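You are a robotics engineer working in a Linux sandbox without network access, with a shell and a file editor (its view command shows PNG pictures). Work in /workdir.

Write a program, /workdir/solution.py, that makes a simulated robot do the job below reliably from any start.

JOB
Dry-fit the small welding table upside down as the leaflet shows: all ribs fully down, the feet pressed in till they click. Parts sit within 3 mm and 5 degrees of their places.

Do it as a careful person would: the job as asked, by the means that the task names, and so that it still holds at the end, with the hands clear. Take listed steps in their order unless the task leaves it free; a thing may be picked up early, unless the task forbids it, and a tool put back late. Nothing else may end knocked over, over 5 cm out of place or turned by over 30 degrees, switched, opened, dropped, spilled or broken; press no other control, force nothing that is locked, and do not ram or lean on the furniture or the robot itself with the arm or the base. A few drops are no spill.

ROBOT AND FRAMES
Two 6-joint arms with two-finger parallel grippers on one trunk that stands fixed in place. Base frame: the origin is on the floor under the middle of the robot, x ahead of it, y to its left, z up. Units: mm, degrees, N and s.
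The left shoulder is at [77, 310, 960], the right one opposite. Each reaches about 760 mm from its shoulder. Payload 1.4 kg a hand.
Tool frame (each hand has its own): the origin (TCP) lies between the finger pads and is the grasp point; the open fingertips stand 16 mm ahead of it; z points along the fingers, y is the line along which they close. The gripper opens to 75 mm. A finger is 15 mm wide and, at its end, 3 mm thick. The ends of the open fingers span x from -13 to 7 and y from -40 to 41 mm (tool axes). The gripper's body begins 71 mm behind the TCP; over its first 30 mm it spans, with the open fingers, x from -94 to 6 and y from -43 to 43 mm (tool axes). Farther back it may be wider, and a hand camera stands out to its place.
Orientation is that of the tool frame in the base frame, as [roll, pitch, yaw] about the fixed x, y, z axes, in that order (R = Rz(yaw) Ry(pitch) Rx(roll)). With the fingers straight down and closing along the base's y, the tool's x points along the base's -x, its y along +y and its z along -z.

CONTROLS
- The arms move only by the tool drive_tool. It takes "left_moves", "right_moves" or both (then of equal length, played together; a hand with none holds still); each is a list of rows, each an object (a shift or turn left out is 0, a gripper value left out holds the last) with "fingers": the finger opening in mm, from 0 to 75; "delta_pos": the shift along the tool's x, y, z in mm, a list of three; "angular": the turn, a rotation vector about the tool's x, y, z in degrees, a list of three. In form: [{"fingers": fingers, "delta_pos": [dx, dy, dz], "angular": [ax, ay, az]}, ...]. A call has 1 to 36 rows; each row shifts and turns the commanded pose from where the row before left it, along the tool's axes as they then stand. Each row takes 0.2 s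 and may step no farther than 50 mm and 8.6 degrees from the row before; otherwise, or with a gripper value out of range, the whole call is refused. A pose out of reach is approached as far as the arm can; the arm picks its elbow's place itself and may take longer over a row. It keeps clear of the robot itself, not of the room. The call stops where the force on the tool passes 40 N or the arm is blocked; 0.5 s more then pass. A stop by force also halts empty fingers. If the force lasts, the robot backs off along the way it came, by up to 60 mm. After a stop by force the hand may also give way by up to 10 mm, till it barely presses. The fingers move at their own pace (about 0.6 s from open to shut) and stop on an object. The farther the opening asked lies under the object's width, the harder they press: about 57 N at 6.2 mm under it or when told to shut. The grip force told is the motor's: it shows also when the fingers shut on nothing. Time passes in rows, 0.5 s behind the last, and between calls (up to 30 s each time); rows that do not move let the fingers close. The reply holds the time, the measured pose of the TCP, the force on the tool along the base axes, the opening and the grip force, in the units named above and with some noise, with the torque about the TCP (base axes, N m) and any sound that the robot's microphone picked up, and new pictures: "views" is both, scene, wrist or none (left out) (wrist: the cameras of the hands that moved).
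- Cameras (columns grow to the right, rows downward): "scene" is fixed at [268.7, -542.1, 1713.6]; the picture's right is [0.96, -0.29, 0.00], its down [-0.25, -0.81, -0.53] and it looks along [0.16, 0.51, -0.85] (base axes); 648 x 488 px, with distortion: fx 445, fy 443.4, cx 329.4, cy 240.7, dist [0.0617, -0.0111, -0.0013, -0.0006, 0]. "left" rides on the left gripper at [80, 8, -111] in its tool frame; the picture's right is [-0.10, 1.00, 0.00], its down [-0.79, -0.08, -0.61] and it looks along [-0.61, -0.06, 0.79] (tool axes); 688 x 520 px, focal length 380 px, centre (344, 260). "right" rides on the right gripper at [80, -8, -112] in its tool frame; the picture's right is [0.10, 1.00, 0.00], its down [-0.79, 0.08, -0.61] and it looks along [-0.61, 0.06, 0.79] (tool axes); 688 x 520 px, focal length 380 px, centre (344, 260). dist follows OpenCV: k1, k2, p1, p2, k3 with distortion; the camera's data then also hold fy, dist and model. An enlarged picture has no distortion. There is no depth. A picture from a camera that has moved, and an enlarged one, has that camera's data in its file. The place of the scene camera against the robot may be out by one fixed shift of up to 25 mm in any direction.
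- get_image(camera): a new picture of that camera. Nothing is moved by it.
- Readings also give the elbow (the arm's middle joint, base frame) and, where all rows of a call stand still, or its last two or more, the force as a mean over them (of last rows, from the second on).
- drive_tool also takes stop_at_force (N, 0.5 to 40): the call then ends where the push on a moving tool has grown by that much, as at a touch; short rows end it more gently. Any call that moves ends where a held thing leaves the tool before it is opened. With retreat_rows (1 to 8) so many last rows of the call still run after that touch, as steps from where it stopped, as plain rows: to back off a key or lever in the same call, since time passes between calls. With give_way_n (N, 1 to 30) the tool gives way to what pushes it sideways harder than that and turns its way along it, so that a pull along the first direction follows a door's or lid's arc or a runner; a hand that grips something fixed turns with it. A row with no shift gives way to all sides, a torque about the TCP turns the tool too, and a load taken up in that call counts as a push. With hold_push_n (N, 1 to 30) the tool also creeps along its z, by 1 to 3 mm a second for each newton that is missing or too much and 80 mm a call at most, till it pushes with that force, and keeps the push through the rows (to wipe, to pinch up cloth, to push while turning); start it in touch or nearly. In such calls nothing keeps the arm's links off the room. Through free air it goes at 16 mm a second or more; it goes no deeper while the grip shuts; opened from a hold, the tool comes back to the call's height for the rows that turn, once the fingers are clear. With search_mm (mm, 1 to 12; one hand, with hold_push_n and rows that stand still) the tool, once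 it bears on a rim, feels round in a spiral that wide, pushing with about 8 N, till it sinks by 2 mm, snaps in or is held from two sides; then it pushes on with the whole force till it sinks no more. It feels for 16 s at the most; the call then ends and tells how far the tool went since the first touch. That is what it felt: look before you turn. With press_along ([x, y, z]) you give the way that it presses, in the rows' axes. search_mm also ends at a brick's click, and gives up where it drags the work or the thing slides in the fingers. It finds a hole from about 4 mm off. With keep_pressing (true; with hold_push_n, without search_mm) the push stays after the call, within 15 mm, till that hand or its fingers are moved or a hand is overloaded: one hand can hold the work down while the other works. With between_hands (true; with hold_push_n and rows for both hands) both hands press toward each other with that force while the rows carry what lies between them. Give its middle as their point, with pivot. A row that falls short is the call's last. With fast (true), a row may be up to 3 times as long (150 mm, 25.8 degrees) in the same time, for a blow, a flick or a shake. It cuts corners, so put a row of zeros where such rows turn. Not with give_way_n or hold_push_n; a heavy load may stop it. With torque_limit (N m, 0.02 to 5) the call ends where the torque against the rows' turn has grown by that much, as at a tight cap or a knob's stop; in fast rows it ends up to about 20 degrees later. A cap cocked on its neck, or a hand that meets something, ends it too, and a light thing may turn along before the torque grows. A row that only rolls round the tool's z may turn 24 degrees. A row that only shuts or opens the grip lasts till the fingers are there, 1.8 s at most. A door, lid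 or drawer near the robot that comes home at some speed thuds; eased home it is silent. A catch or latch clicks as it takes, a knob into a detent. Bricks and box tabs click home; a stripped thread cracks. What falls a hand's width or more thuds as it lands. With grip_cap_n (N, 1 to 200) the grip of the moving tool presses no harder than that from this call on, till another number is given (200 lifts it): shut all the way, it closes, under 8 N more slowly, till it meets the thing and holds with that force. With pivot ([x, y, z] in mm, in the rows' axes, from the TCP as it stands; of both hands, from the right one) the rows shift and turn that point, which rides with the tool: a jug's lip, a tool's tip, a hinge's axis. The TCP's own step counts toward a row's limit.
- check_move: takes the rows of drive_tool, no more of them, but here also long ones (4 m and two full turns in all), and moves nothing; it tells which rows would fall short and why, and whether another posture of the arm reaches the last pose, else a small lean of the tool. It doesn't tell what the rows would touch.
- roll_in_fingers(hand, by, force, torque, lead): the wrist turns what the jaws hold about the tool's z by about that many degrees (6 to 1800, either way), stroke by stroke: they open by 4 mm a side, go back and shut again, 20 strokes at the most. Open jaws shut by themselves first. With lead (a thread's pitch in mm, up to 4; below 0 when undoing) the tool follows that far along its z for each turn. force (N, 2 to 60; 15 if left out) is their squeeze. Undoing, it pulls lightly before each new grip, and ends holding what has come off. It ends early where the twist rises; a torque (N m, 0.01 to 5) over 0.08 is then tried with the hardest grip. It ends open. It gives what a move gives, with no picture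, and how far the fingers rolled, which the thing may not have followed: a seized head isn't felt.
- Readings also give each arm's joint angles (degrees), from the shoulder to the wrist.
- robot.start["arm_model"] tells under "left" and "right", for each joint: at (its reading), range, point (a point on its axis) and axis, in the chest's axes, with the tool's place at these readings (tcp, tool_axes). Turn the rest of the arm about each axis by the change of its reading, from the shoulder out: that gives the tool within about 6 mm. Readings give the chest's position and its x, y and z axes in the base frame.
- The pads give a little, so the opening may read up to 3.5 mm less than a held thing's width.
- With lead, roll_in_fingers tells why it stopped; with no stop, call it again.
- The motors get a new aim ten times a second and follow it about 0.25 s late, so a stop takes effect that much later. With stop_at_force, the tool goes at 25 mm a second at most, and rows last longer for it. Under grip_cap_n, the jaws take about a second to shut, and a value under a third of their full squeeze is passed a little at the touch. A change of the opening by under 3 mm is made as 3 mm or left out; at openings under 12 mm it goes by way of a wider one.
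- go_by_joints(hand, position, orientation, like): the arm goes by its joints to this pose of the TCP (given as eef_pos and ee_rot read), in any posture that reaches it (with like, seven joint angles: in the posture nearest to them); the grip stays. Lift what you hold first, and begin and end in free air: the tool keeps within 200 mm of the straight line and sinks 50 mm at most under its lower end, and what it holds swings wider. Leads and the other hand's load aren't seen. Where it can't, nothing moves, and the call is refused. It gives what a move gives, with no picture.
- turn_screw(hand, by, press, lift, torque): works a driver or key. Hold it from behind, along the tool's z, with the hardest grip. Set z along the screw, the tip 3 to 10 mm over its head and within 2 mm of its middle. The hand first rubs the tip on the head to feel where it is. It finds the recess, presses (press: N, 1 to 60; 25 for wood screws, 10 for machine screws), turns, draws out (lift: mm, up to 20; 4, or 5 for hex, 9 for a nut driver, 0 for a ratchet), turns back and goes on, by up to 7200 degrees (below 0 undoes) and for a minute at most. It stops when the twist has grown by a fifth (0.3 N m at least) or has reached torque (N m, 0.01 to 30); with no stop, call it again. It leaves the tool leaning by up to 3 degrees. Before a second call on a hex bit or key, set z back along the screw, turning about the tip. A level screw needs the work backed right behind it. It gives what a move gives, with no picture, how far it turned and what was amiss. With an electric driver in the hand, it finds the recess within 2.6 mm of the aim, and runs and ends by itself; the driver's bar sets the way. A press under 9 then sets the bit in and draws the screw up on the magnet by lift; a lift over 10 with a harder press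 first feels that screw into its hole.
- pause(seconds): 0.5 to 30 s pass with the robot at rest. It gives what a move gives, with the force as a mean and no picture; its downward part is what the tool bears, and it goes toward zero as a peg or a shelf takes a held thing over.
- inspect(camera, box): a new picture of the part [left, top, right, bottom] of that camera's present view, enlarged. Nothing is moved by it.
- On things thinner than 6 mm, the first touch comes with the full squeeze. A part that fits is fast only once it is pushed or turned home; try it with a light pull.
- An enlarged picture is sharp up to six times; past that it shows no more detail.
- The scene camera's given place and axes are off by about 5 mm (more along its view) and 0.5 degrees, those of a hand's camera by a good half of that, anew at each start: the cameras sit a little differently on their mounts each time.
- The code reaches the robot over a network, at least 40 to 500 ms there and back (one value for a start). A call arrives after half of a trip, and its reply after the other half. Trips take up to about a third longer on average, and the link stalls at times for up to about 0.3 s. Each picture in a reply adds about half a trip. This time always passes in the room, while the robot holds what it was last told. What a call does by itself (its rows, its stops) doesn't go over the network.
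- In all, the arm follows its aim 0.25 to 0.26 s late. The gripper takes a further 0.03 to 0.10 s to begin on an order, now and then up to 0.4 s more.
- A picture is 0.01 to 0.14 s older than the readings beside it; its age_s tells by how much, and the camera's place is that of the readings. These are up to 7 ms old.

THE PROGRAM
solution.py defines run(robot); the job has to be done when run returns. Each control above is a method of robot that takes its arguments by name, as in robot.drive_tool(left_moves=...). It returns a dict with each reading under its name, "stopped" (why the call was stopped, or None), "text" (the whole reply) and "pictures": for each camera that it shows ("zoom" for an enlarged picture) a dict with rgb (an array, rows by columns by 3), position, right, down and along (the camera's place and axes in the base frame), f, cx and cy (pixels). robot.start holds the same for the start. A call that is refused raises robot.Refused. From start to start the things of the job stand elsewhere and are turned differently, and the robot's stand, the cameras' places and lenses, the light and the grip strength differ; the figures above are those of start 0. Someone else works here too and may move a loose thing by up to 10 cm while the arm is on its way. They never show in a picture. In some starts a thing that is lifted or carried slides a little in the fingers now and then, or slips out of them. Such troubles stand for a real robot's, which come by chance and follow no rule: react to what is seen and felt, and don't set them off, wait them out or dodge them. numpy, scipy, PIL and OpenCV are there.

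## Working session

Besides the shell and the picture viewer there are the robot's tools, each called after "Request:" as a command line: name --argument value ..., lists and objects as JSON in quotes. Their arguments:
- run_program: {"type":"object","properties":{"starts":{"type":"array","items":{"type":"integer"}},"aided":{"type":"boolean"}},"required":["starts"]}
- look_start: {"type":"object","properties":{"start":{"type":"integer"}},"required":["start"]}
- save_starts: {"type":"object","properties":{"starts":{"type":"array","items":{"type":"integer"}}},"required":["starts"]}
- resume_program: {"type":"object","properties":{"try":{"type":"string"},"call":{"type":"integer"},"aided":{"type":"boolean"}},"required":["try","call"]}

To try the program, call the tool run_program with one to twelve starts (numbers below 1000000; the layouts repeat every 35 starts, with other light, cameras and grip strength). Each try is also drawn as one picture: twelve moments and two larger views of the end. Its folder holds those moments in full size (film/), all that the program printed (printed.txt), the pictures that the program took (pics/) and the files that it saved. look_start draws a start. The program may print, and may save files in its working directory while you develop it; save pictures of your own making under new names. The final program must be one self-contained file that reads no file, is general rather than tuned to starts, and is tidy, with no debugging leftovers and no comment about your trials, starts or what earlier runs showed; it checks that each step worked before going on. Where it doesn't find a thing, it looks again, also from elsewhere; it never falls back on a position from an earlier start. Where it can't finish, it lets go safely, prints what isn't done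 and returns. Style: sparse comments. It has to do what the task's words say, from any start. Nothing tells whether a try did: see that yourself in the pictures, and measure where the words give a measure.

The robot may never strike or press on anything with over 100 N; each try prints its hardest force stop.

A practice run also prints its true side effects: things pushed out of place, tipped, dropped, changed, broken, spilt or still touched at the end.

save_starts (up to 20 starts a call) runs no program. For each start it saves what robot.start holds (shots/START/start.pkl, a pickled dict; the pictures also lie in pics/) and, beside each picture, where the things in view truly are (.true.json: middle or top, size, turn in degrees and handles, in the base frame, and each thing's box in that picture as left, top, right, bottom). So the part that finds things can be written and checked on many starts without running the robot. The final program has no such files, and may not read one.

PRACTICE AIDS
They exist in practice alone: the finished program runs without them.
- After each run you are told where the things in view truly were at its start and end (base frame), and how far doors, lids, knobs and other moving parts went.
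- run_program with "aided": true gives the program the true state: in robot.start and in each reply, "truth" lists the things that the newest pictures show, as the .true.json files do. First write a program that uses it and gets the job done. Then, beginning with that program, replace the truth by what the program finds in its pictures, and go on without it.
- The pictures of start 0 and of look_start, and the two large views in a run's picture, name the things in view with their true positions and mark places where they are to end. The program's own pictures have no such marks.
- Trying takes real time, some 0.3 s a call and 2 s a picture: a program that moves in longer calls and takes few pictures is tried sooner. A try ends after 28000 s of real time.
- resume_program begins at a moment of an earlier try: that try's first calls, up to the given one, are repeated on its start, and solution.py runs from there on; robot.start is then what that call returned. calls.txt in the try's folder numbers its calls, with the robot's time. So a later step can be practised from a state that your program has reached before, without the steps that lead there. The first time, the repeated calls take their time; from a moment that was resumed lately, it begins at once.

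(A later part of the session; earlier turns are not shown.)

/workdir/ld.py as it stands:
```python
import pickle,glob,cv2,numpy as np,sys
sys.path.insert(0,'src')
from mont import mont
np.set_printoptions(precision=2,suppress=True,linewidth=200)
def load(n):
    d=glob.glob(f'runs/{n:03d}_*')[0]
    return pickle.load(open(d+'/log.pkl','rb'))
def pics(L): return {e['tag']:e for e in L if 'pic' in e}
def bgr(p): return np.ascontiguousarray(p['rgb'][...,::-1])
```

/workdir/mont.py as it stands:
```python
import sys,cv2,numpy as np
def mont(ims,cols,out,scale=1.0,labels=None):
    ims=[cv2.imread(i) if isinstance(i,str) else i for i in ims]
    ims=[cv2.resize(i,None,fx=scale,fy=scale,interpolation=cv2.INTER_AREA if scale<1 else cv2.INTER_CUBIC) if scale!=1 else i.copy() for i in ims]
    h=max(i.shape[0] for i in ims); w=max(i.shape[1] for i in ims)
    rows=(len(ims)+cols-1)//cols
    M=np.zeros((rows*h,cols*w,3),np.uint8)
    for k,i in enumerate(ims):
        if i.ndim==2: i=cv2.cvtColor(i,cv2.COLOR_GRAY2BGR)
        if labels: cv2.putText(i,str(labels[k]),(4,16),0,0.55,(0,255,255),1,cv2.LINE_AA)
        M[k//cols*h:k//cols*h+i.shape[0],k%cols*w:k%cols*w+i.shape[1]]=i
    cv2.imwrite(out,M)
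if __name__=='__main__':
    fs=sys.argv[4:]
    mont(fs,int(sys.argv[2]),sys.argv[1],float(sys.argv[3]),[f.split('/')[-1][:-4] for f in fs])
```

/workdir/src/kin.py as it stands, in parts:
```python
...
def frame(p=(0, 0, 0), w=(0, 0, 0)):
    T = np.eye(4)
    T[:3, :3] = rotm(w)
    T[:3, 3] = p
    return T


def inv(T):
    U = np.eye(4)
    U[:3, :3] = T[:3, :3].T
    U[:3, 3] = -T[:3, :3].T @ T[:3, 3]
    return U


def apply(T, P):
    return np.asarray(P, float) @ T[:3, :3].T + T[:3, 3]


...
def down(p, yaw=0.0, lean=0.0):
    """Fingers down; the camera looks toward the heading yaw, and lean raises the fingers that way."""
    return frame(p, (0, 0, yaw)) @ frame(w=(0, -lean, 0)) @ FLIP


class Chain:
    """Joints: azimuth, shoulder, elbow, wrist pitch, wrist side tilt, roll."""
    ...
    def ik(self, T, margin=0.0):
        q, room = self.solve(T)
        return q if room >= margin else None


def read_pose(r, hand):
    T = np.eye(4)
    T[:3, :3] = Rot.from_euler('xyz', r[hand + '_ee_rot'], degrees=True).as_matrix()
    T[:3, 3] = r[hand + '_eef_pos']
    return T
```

Request:
run_program --starts '[5]'

```text
start 5: the program ran to its end; ended at 54 s after 36 calls; force stops 0; side effects: none; picture: runs/010_start5/film.png
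truly, at the start (base frame, mm): slotted table plate middle [540.0, 7.0, 743.0], turned 38.0 degrees; long tabbed rib middle [465.0, 335.0, 773.0], turned -2.0 degrees; long tabbed rib middle [464.0, 300.0, 773.0], turned -2.0 degrees; long tabbed rib middle [462.0, 264.0, 773.0], turned -2.0 degrees; long tabbed rib middle [461.0, 228.0, 773.0], turned -2.0 degrees; short cross rib middle [566.0, -242.0, 770.0], turned 8.0 degrees; short cross rib middle [571.0, -277.0, 770.0], turned 8.0 degrees; short cross rib middle [575.0, -313.0, 770.0], turned 8.0 degrees; short cross rib middle [580.0, -349.0, 770.0], turned 8.0 degrees; short cross rib middle [585.0, -384.0, 770.0], turned 8.0 degrees; short cross rib middle [590.0, -420.0, 770.0], turned 8.0 degrees; square tube leg middle [592.0, 417.0, 800.0], turned -130.0 degrees; square tube leg middle [776.0, 294.0, 800.0], turned 97.0 degrees; square tube leg middle [502.0, 446.0, 800.0], turned 15.0 degrees; square tube leg middle [709.0, 399.0, 800.0], turned 153.0 degrees; push-in foot middle [324.0, 136.0, 752.0], turned -30.0 degrees
truly, at the end (base frame, mm): slotted table plate middle [540.0, 7.0, 743.0], turned 38.0 degrees; long tabbed rib middle [465.0, 335.0, 773.0], turned -2.0 degrees; long tabbed rib middle [464.0, 300.0, 773.0], turned -2.0 degrees; long tabbed rib middle [462.0, 264.0, 773.0], turned -2.0 degrees; long tabbed rib middle [461.0, 228.0, 773.0], turned -2.0 degrees; short cross rib middle [566.0, -242.0, 770.0], turned 8.0 degrees; short cross rib middle [571.0, -277.0, 770.0], turned 8.0 degrees; short cross rib middle [575.0, -313.0, 770.0], turned 8.0 degrees; short cross rib middle [580.0, -349.0, 770.0], turned 8.0 degrees; short cross rib middle [585.0, -384.0, 770.0], turned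 8.0 degrees; short cross rib middle [590.0, -420.0, 770.0], turned 8.0 degrees; square tube leg middle [592.0, 417.0, 800.0], turned -130.0 degrees; square tube leg middle [776.0, 294.0, 800.0], turned 97.0 degrees; square tube leg middle [502.0, 446.0, 800.0], turned 15.0 degrees; square tube leg middle [709.0, 399.0, 800.0], turned 153.0 degrees; push-in foot middle [324.0, 136.0, 752.0], turned -30.0 degrees
```

```bash
cd /workdir; python3 -c "
from ld import *
P=pics(load(10)); print(list(P))
k=['L1','L2','S1','S2','F1','G1','P0','hand','sc']; k=[t for t in k if t in P]; mont([bgr(P[t]['pic']) for t in k],3,'v/m.png',0.9,k)"
```

```text
['L', 'L1', 'L2', 'P', 'P0', 'P1', 'F', 'F1', 'G', 'G1', 'S', 'S1', 'S2', 'hand', 'sc']
```

View /workdir/v/m.png

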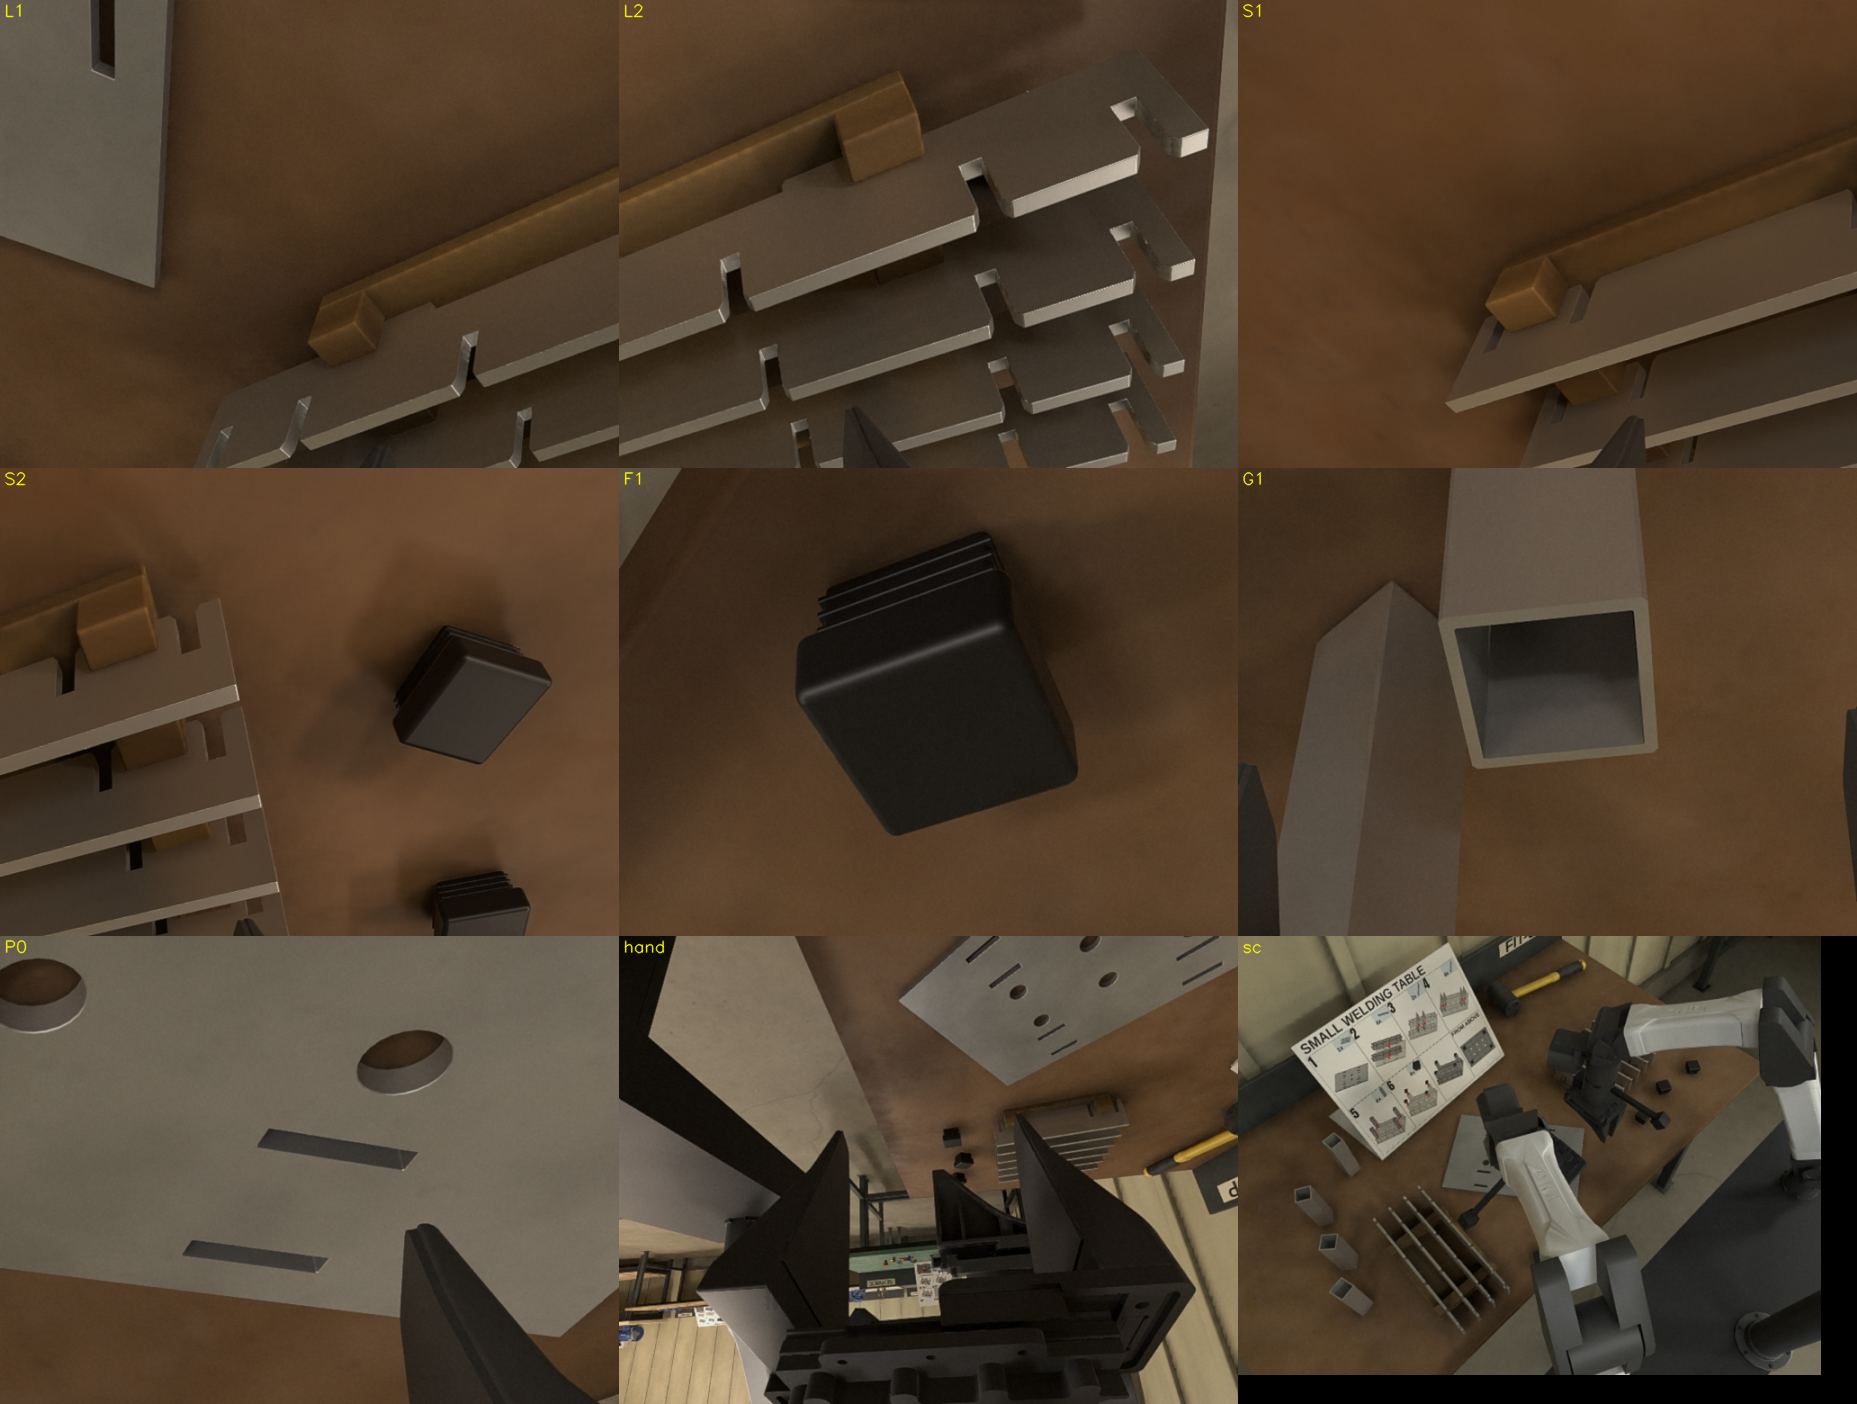

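```bash
cd /workdir; cat > truth.py <<'E'
import json,pickle,numpy as np,os
def truth(s):
    T={}
    for c in ('scene','left','right'):
        for t in json.load(open(f'/workdir/shots/{s}/pics/000_{c}.true.json'))['things']:
            T[(t['name'],tuple(t['centre']))]=t
    g=lambda n:[(np.array(t['centre']),t['yaw']) for k,t in T.items() if n in k[0]]
    return dict(plate=g('plate'),long=g('long'),short=g('short'),leg=g('leg'),foot=g('foot'))
def start(s): return pickle.load(open(f'/workdir/shots/{s}/start.pkl','rb'))
STARTS=[s for s in range(35) if s!=16]
E
cat > t3.py <<'E'
from ld import *
from kin import *
from truth import *
d=start(5); C={h:Chain(d,h) for h in ('left','right')}
def minlean(h,p,yaws,leans):
    for l in leans:
        for y in yaws:
            if all(C[h].ik(down(np.array(p)+[0,0,dz],y,l),margin=3) is not None for dz in (0,60)): return l
    return 99
LE=sorted(range(-25,80,5),key=abs)
for s in STARTS:
    t=truth(s); p,yaw=t['plate'][0]; P=frame([p[0],p[1],746],[0,0,yaw])
    a=[minlean('left',apply(P,[0,y,36]),[yaw,yaw+180],LE) for y in (-85,-48,48,85)]
    b=[minlean('right',apply(P,[x,0,36]),[yaw+90,yaw-90],LE) for x in (-133,-96,-32,32,96,133)]
    c=[minlean('left',apply(P,[x,y,110]),[yaw+90*k for k in range(4)],LE) for x in (-114,114) for y in (-66,66)]
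    c2=[minlean('right',apply(P,[x,y,125]),[yaw+90*k for k in range(4)],LE) for x in (-114,114) for y in (-66,66)]
    pa=max(minlean('left',q+[0,0,16],[y,y+180],LE) for q,y in t['long']); pb=max(minlean('right',q+[0,0,14],[y,y+180],LE) for q,y in t['short'])
    pl=[minlean('left',q+[0,0,50],[y+90*k for k in range(4)],LE) for q,y in t['leg']]
    print(s,p[:2].astype(int),int(yaw),'L',a,pa,'S',b,pb,'leg',c,c2,'pick',pl)
E
python3 t3.py | tr -d ','
python3 - <<'E'
import cv2,numpy as np
im=cv2.imread('/workdir/runs/005_start5/pics/008_zoom.png')
src=np.float32([[119,66],[610,122],[580,419.5],[42,352.5]]); dst=np.float32([[-150,-100],[150,-100],[150,100],[-150,100]])*4+[640,440]
H=cv2.getPerspectiveTransform(src,dst.astype(np.float32)); o=cv2.warpPerspective(im,H,(1280,880),flags=cv2.INTER_CUBIC)
o=cv2.convertScaleAbs(o,alpha=2)
cv2.imwrite('/workdir/v/m.png',o)
E
```

```text
0 [494  -7] -159 L [0 5 -20 55] 0 S [99 99 99 0 0 0] 10 leg [30 60 0 25] [50 45 0 0] pick [0 0 0 0]
1 [421 -62] -176 L [0 0 25 40] 0 S [-15 0 0 0 0 0] 0 leg [30 60 0 -5] [35 -20 0 0] pick [0 0 0 0]
2 [ 425 -123] 168 L [10 15 35 45] 0 S [0 0 0 0 0 0] 0 leg [45 70 0 20] [25 0 0 0] pick [0 35 0 0]
3 [438  -8] 4 L [25 15 0 0] 0 S [0 0 0 5 -15 55] 0 leg [-5 0 50 -15] [0 0 30 45] pick [0 20 0 0]
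4 [494 -72] 177 L [15 20 40 50] 0 S [70 45 0 0 0 0] 0 leg [50 75 0 25] [50 30 5 0] pick [0 10 50 55]
5 [540   7] 38 L [99 99 0 0] 0 S [0 0 99 99 99 99] 20 leg [35 0 60 30] [0 0 60 55] pick [25 65 0 55]
6 [567   2] -94 L [-5 -5 99 99] 5 S [65 55 40 30 20 15] 10 leg [0 40 40 70] [50 99 0 40] pick [0 0 20 99]
7 [443 -20] -85 L [0 0 20 30] 0 S [25 15 5 0 0 0] 0 leg [0 0 -15 55] [15 45 0 -10] pick [-5 0 0 50]
8 [436 -41] 18 L [50 -10 0 0] 0 S [0 0 0 0 99 99] 0 leg [20 0 50 25] [0 0 30 35] pick [0 0 0 0]
9 [442 -16] -85 L [0 0 20 30] 0 S [25 15 5 0 0 0] 0 leg [0 0 -15 50] [15 45 0 -10] pick [15 0 0 0]
10 [444 -46] -6 L [30 20 5 0] 0 S [0 0 0 0 -20 -15] 5 leg [10 0 55 35] [0 0 -15 40] pick [0 0 0 0]
11 [436 -95] 76 L [65 45 10 0] 0 S [0 0 0 0 5 15] 15 leg [60 35 30 0] [0 0 35 -10] pick [0 0 5 30]
12 [524  11] -93 L [0 5 55 75] 0 S [55 45 30 20 10 5] 15 leg [0 30 35 60] [45 70 0 30] pick [45 -20 0 0]
13 [532 115] -88 L [0 0 -15 75] 0 S [99 99 55 40 30 20] 25 leg [0 25 20 45] [65 99 20 45] pick [0 0 60 60]
14 [502   6] 95 L [50 35 5 0] 0 S [5 10 15 25 35 40] 0 leg [60 35 -15 0] [30 0 60 35] pick [35 10 0 0]
15 [366 -43] 177 L [0 0 5 15] 0 S [5 0 0 0 0 0] 0 leg [-5 40 0 0] [25 0 0 0] pick [0 0 0 15]
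17 [499 -51] -90 L [5 15 45 60] 0 S [30 25 15 5 0 0] 10 leg [0 30 40 75] [25 50 0 20] pick [0 25 -15 0]
18 [481 -38] 10 L [50 35 10 0] 0 S [0 0 0 0 99 99] 0 leg [-15 0 70 35] [0 0 35 45] pick [30 15 0 0]
19 [ 478 -110] 176 L [15 25 45 55] 0 S [60 -10 0 0 0 0] 0 leg [50 99 5 30] [40 25 0 0] pick [0 15 35 0]
20 [472 -63] 93 L [50 35 10 5] 0 S [0 0 0 5 15 20] 5 leg [70 40 -10 0] [15 0 40 15] pick [-10 30 0 -5]
21 [464 -67] 3 L [45 35 10 5] 0 S [0 0 0 0 -15 70] 15 leg [-10 0 70 40] [0 0 25 40] pick [0 -5 -25 0]
22 [457 -70] -159 L [0 0 60 99] 0 S [99 99 0 0 0 0] 20 leg [30 55 0 30] [35 30 0 0] pick [0 0 0 45]
23 [465 -52] 179 L [5 10 30 40] 0 S [55 -15 -5 0 0 0] 20 leg [40 60 0 15] [45 30 0 0] pick [0 -5 35 0]
24 [450 -74] -91 L [0 10 35 45] 0 S [15 10 0 0 0 0] 20 leg [0 -10 35 65] [10 35 0 0] pick [0 0 30 35]
25 [396   1] -10 L [5 0 0 0] 0 S [0 0 0 0 10 20] 0 leg [0 0 35 -20] [0 0 15 40] pick [0 0 0 0]
26 [414 -66] -86 L [0 0 20 30] 0 S [10 0 0 0 0 0] 10 leg [0 10 30 55] [5 30 0 0] pick [0 0 25 0]
27 [462 -38] -89 L [0 5 30 45] 0 S [25 20 5 0 0 0] 20 leg [0 -10 35 65] [20 45 0 -10] pick [0 0 40 -15]
28 [543  16] -91 L [0 -15 60 99] 0 S [60 50 35 25 15 10] 5 leg [0 30 40 65] [50 75 0 35] pick [0 0 40 0]
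29 [483  -3] -82 L [0 5 25 40] 0 S [35 25 15 10 5 0] 0 leg [0 -5 30 60] [25 50 0 25] pick [0 0 -10 -5]
30 [480  26] -91 L [0 0 -5 -25] 0 S [50 40 25 10 0 0] 10 leg [0 -15 20 50] [35 65 0 -20] pick [0 0 30 -10]
31 [455   9] -179 L [0 0 15 20] 0 S [60 -25 15 0 0 0] 5 leg [30 50 0 5] [50 30 10 0] pick [0 0 25 0]
32 [451 -72] -88 L [5 10 30 45] 0 S [15 10 0 0 0 0] 0 leg [0 -10 40 65] [10 35 0 0] pick [0 0 0 -5]
33 [376 -98] -139 L [0 0 99 99] 0 S [0 0 0 0 0 0] 5 leg [0 35 0 35] [15 -15 0 0] pick [0 10 0 40]
34 [426 -41] -89 L [0 0 20 30] 0 S [20 10 0 0 0 0] 5 leg [0 0 -20 55] [10 35 0 0] pick [0 0 0 25]
```

View /workdir/v/m.png

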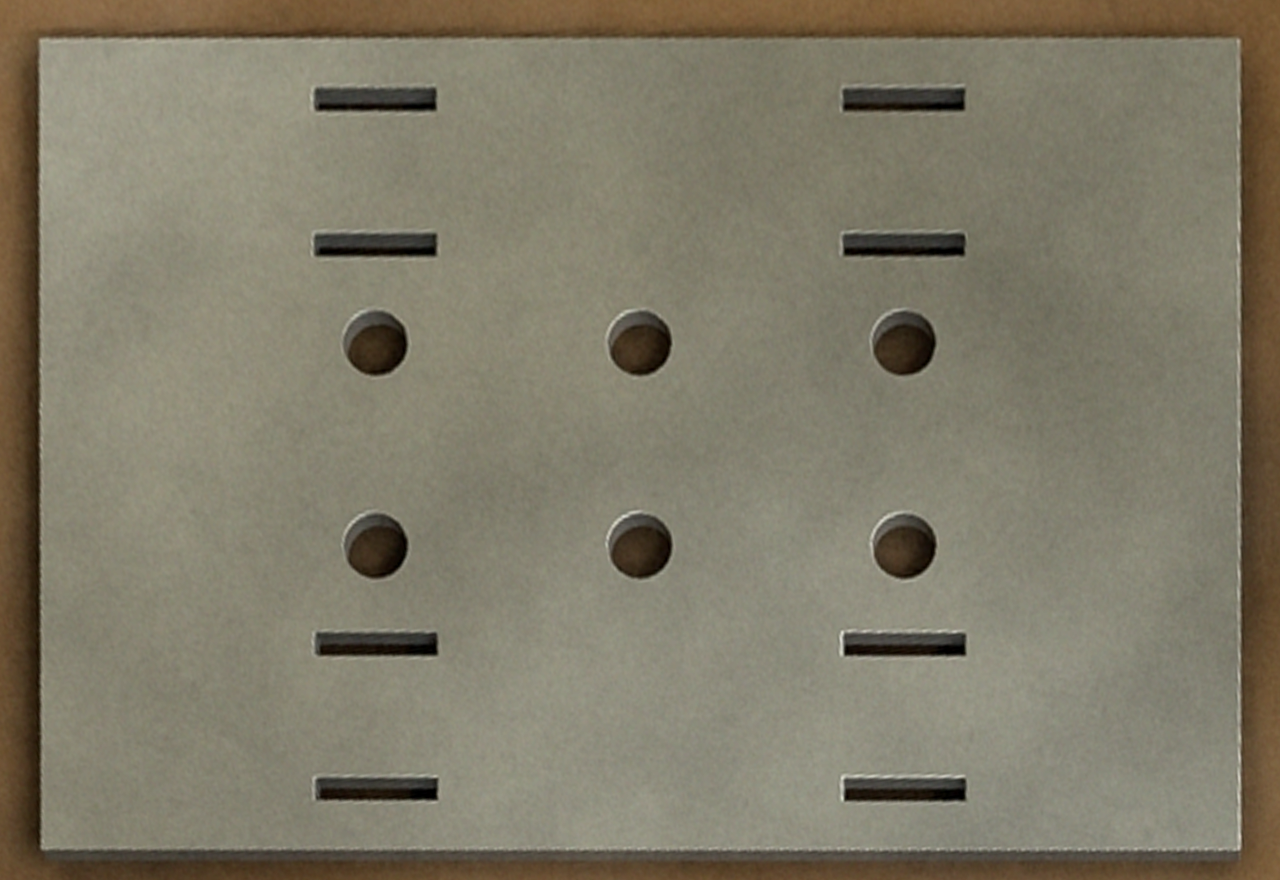

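```bash
cd /workdir; cat > t4.py <<'E'
from ld import *
from kin import *
from truth import *
for s in STARTS+[35,36]:
    d=start(s); o=[]
    for h in ('left','right'):
        p=d['pictures'][h]; C=np.eye(4); C[:3,:3]=np.c_[p['right'],p['down'],p['along']]; C[:3,3]=p['position']
        M=inv(read_pose(d,h))@C
        o.append(f"{M[:3,3].round()} {M[:3,2].round(2)} f{p['f']} {p['rgb'].shape[:2]} {p['cx']},{p['cy']} {p.get('dist','')} {p.get('model','')}")
    p=d['pictures']['scene']
    if s<14 or 'model' in d['pictures']['left']: print(s,o[0],'|',o[1][:45],'|',p.get('model'),p['rgb'].shape[:2],d['arm_model']['left']['point'][0])
print({str(start(s)['pictures']['scene'].get('model')) for s in STARTS},{start(s)['pictures']['left']['f'] for s in STARTS})
E
python3 t4.py
python3 -c "
from mont import mont
k=[6,10,13,17,19,23,26,29,33,34,28,21]
mont([f'shots/{i}/pics/000_scene.png' for i in k],4,'v/m.png',0.75,k)"
```

```text
0 [  79.    8. -113.] [-0.61 -0.06  0.79] f380.3 (520, 688) 344.0,260.0   | [  81.   -8. -112.] [-0.61  0.06  0.79] f380. | radial (488, 648) [60.0, 300.0, -40.9]
1 [  79.    8. -113.] [-0.61 -0.06  0.79] f380.3 (520, 688) 344.0,260.0   | [  81.   -8. -112.] [-0.61  0.06  0.79] f380. | radial (488, 648) [60.0, 300.0, -40.9]
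2 [  81.    7. -113.] [-0.61 -0.06  0.79] f380.3 (520, 688) 344.0,260.0   | [  79.   -8. -112.] [-0.61  0.06  0.79] f380. | radial (488, 648) [60.0, 300.0, -40.9]
3 [  80.    9. -113.] [-0.61 -0.06  0.79] f380.3 (520, 688) 344.0,260.0   | [  80.   -9. -112.] [-0.61  0.06  0.79] f380. | radial (488, 648) [60.0, 300.0, -40.9]
4 [  80.    9. -113.] [-0.61 -0.06  0.79] f380.3 (520, 688) 344.0,260.0   | [  81.   -9. -112.] [-0.61  0.06  0.79] f380. | radial (488, 648) [60.0, 300.0, -40.9]
5 [  79.    9. -113.] [-0.61 -0.06  0.79] f380.3 (520, 688) 344.0,260.0   | [  81.   -8. -112.] [-0.61  0.06  0.79] f380. | radial (488, 648) [60.0, 300.0, -40.9]
6 [  79.    8. -113.] [-0.61 -0.06  0.79] f380.3 (520, 688) 344.0,260.0   | [  81.   -8. -112.] [-0.61  0.06  0.79] f380. | radial (488, 648) [60.0, 300.0, -40.9]
7 [  81.    9. -113.] [-0.61 -0.06  0.79] f380.3 (520, 688) 344.0,260.0   | [  79.   -9. -113.] [-0.61  0.06  0.79] f380. | radial (488, 648) [60.0, 300.0, -40.9]
8 [  81.    8. -113.] [-0.61 -0.06  0.79] f380.3 (520, 688) 344.0,260.0   | [  79.   -7. -113.] [-0.61  0.06  0.79] f380. | radial (488, 648) [60.0, 300.0, -40.9]
9 [  81.    9. -113.] [-0.61 -0.06  0.79] f380.3 (520, 688) 344.0,260.0   | [  79.   -8. -112.] [-0.61  0.06  0.79] f380. | radial (488, 648) [60.0, 300.0, -40.9]
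10 [  80.    9. -113.] [-0.61 -0.06  0.79] f380.3 (520, 688) 344.0,260.0   | [  80.   -9. -112.] [-0.61  0.06  0.79] f380. | radial (488, 648) [60.0, 300.0, -40.9]
11 [  79.    8. -113.] [-0.61 -0.06  0.79] f380.3 (520, 688) 344.0,260.0   | [  81.   -8. -112.] [-0.61  0.06  0.79] f380. | radial (488, 648) [60.0, 300.0, -40.9]
12 [  79.    9. -113.] [-0.61 -0.06  0.79] f380.3 (520, 688) 344.0,260.0   | [  81.   -9. -112.] [-0.61  0.06  0.79] f380. | radial (488, 648) [60.0, 300.0, -40.9]
13 [  79.    8. -112.] [-0.61 -0.06  0.79] f380.3 (520, 688) 344.0,260.0   | [  81.   -8. -112.] [-0.61  0.06  0.79] f380. | radial (488, 648) [60.0, 300.0, -40.9]
{'radial'} {380.3}
```

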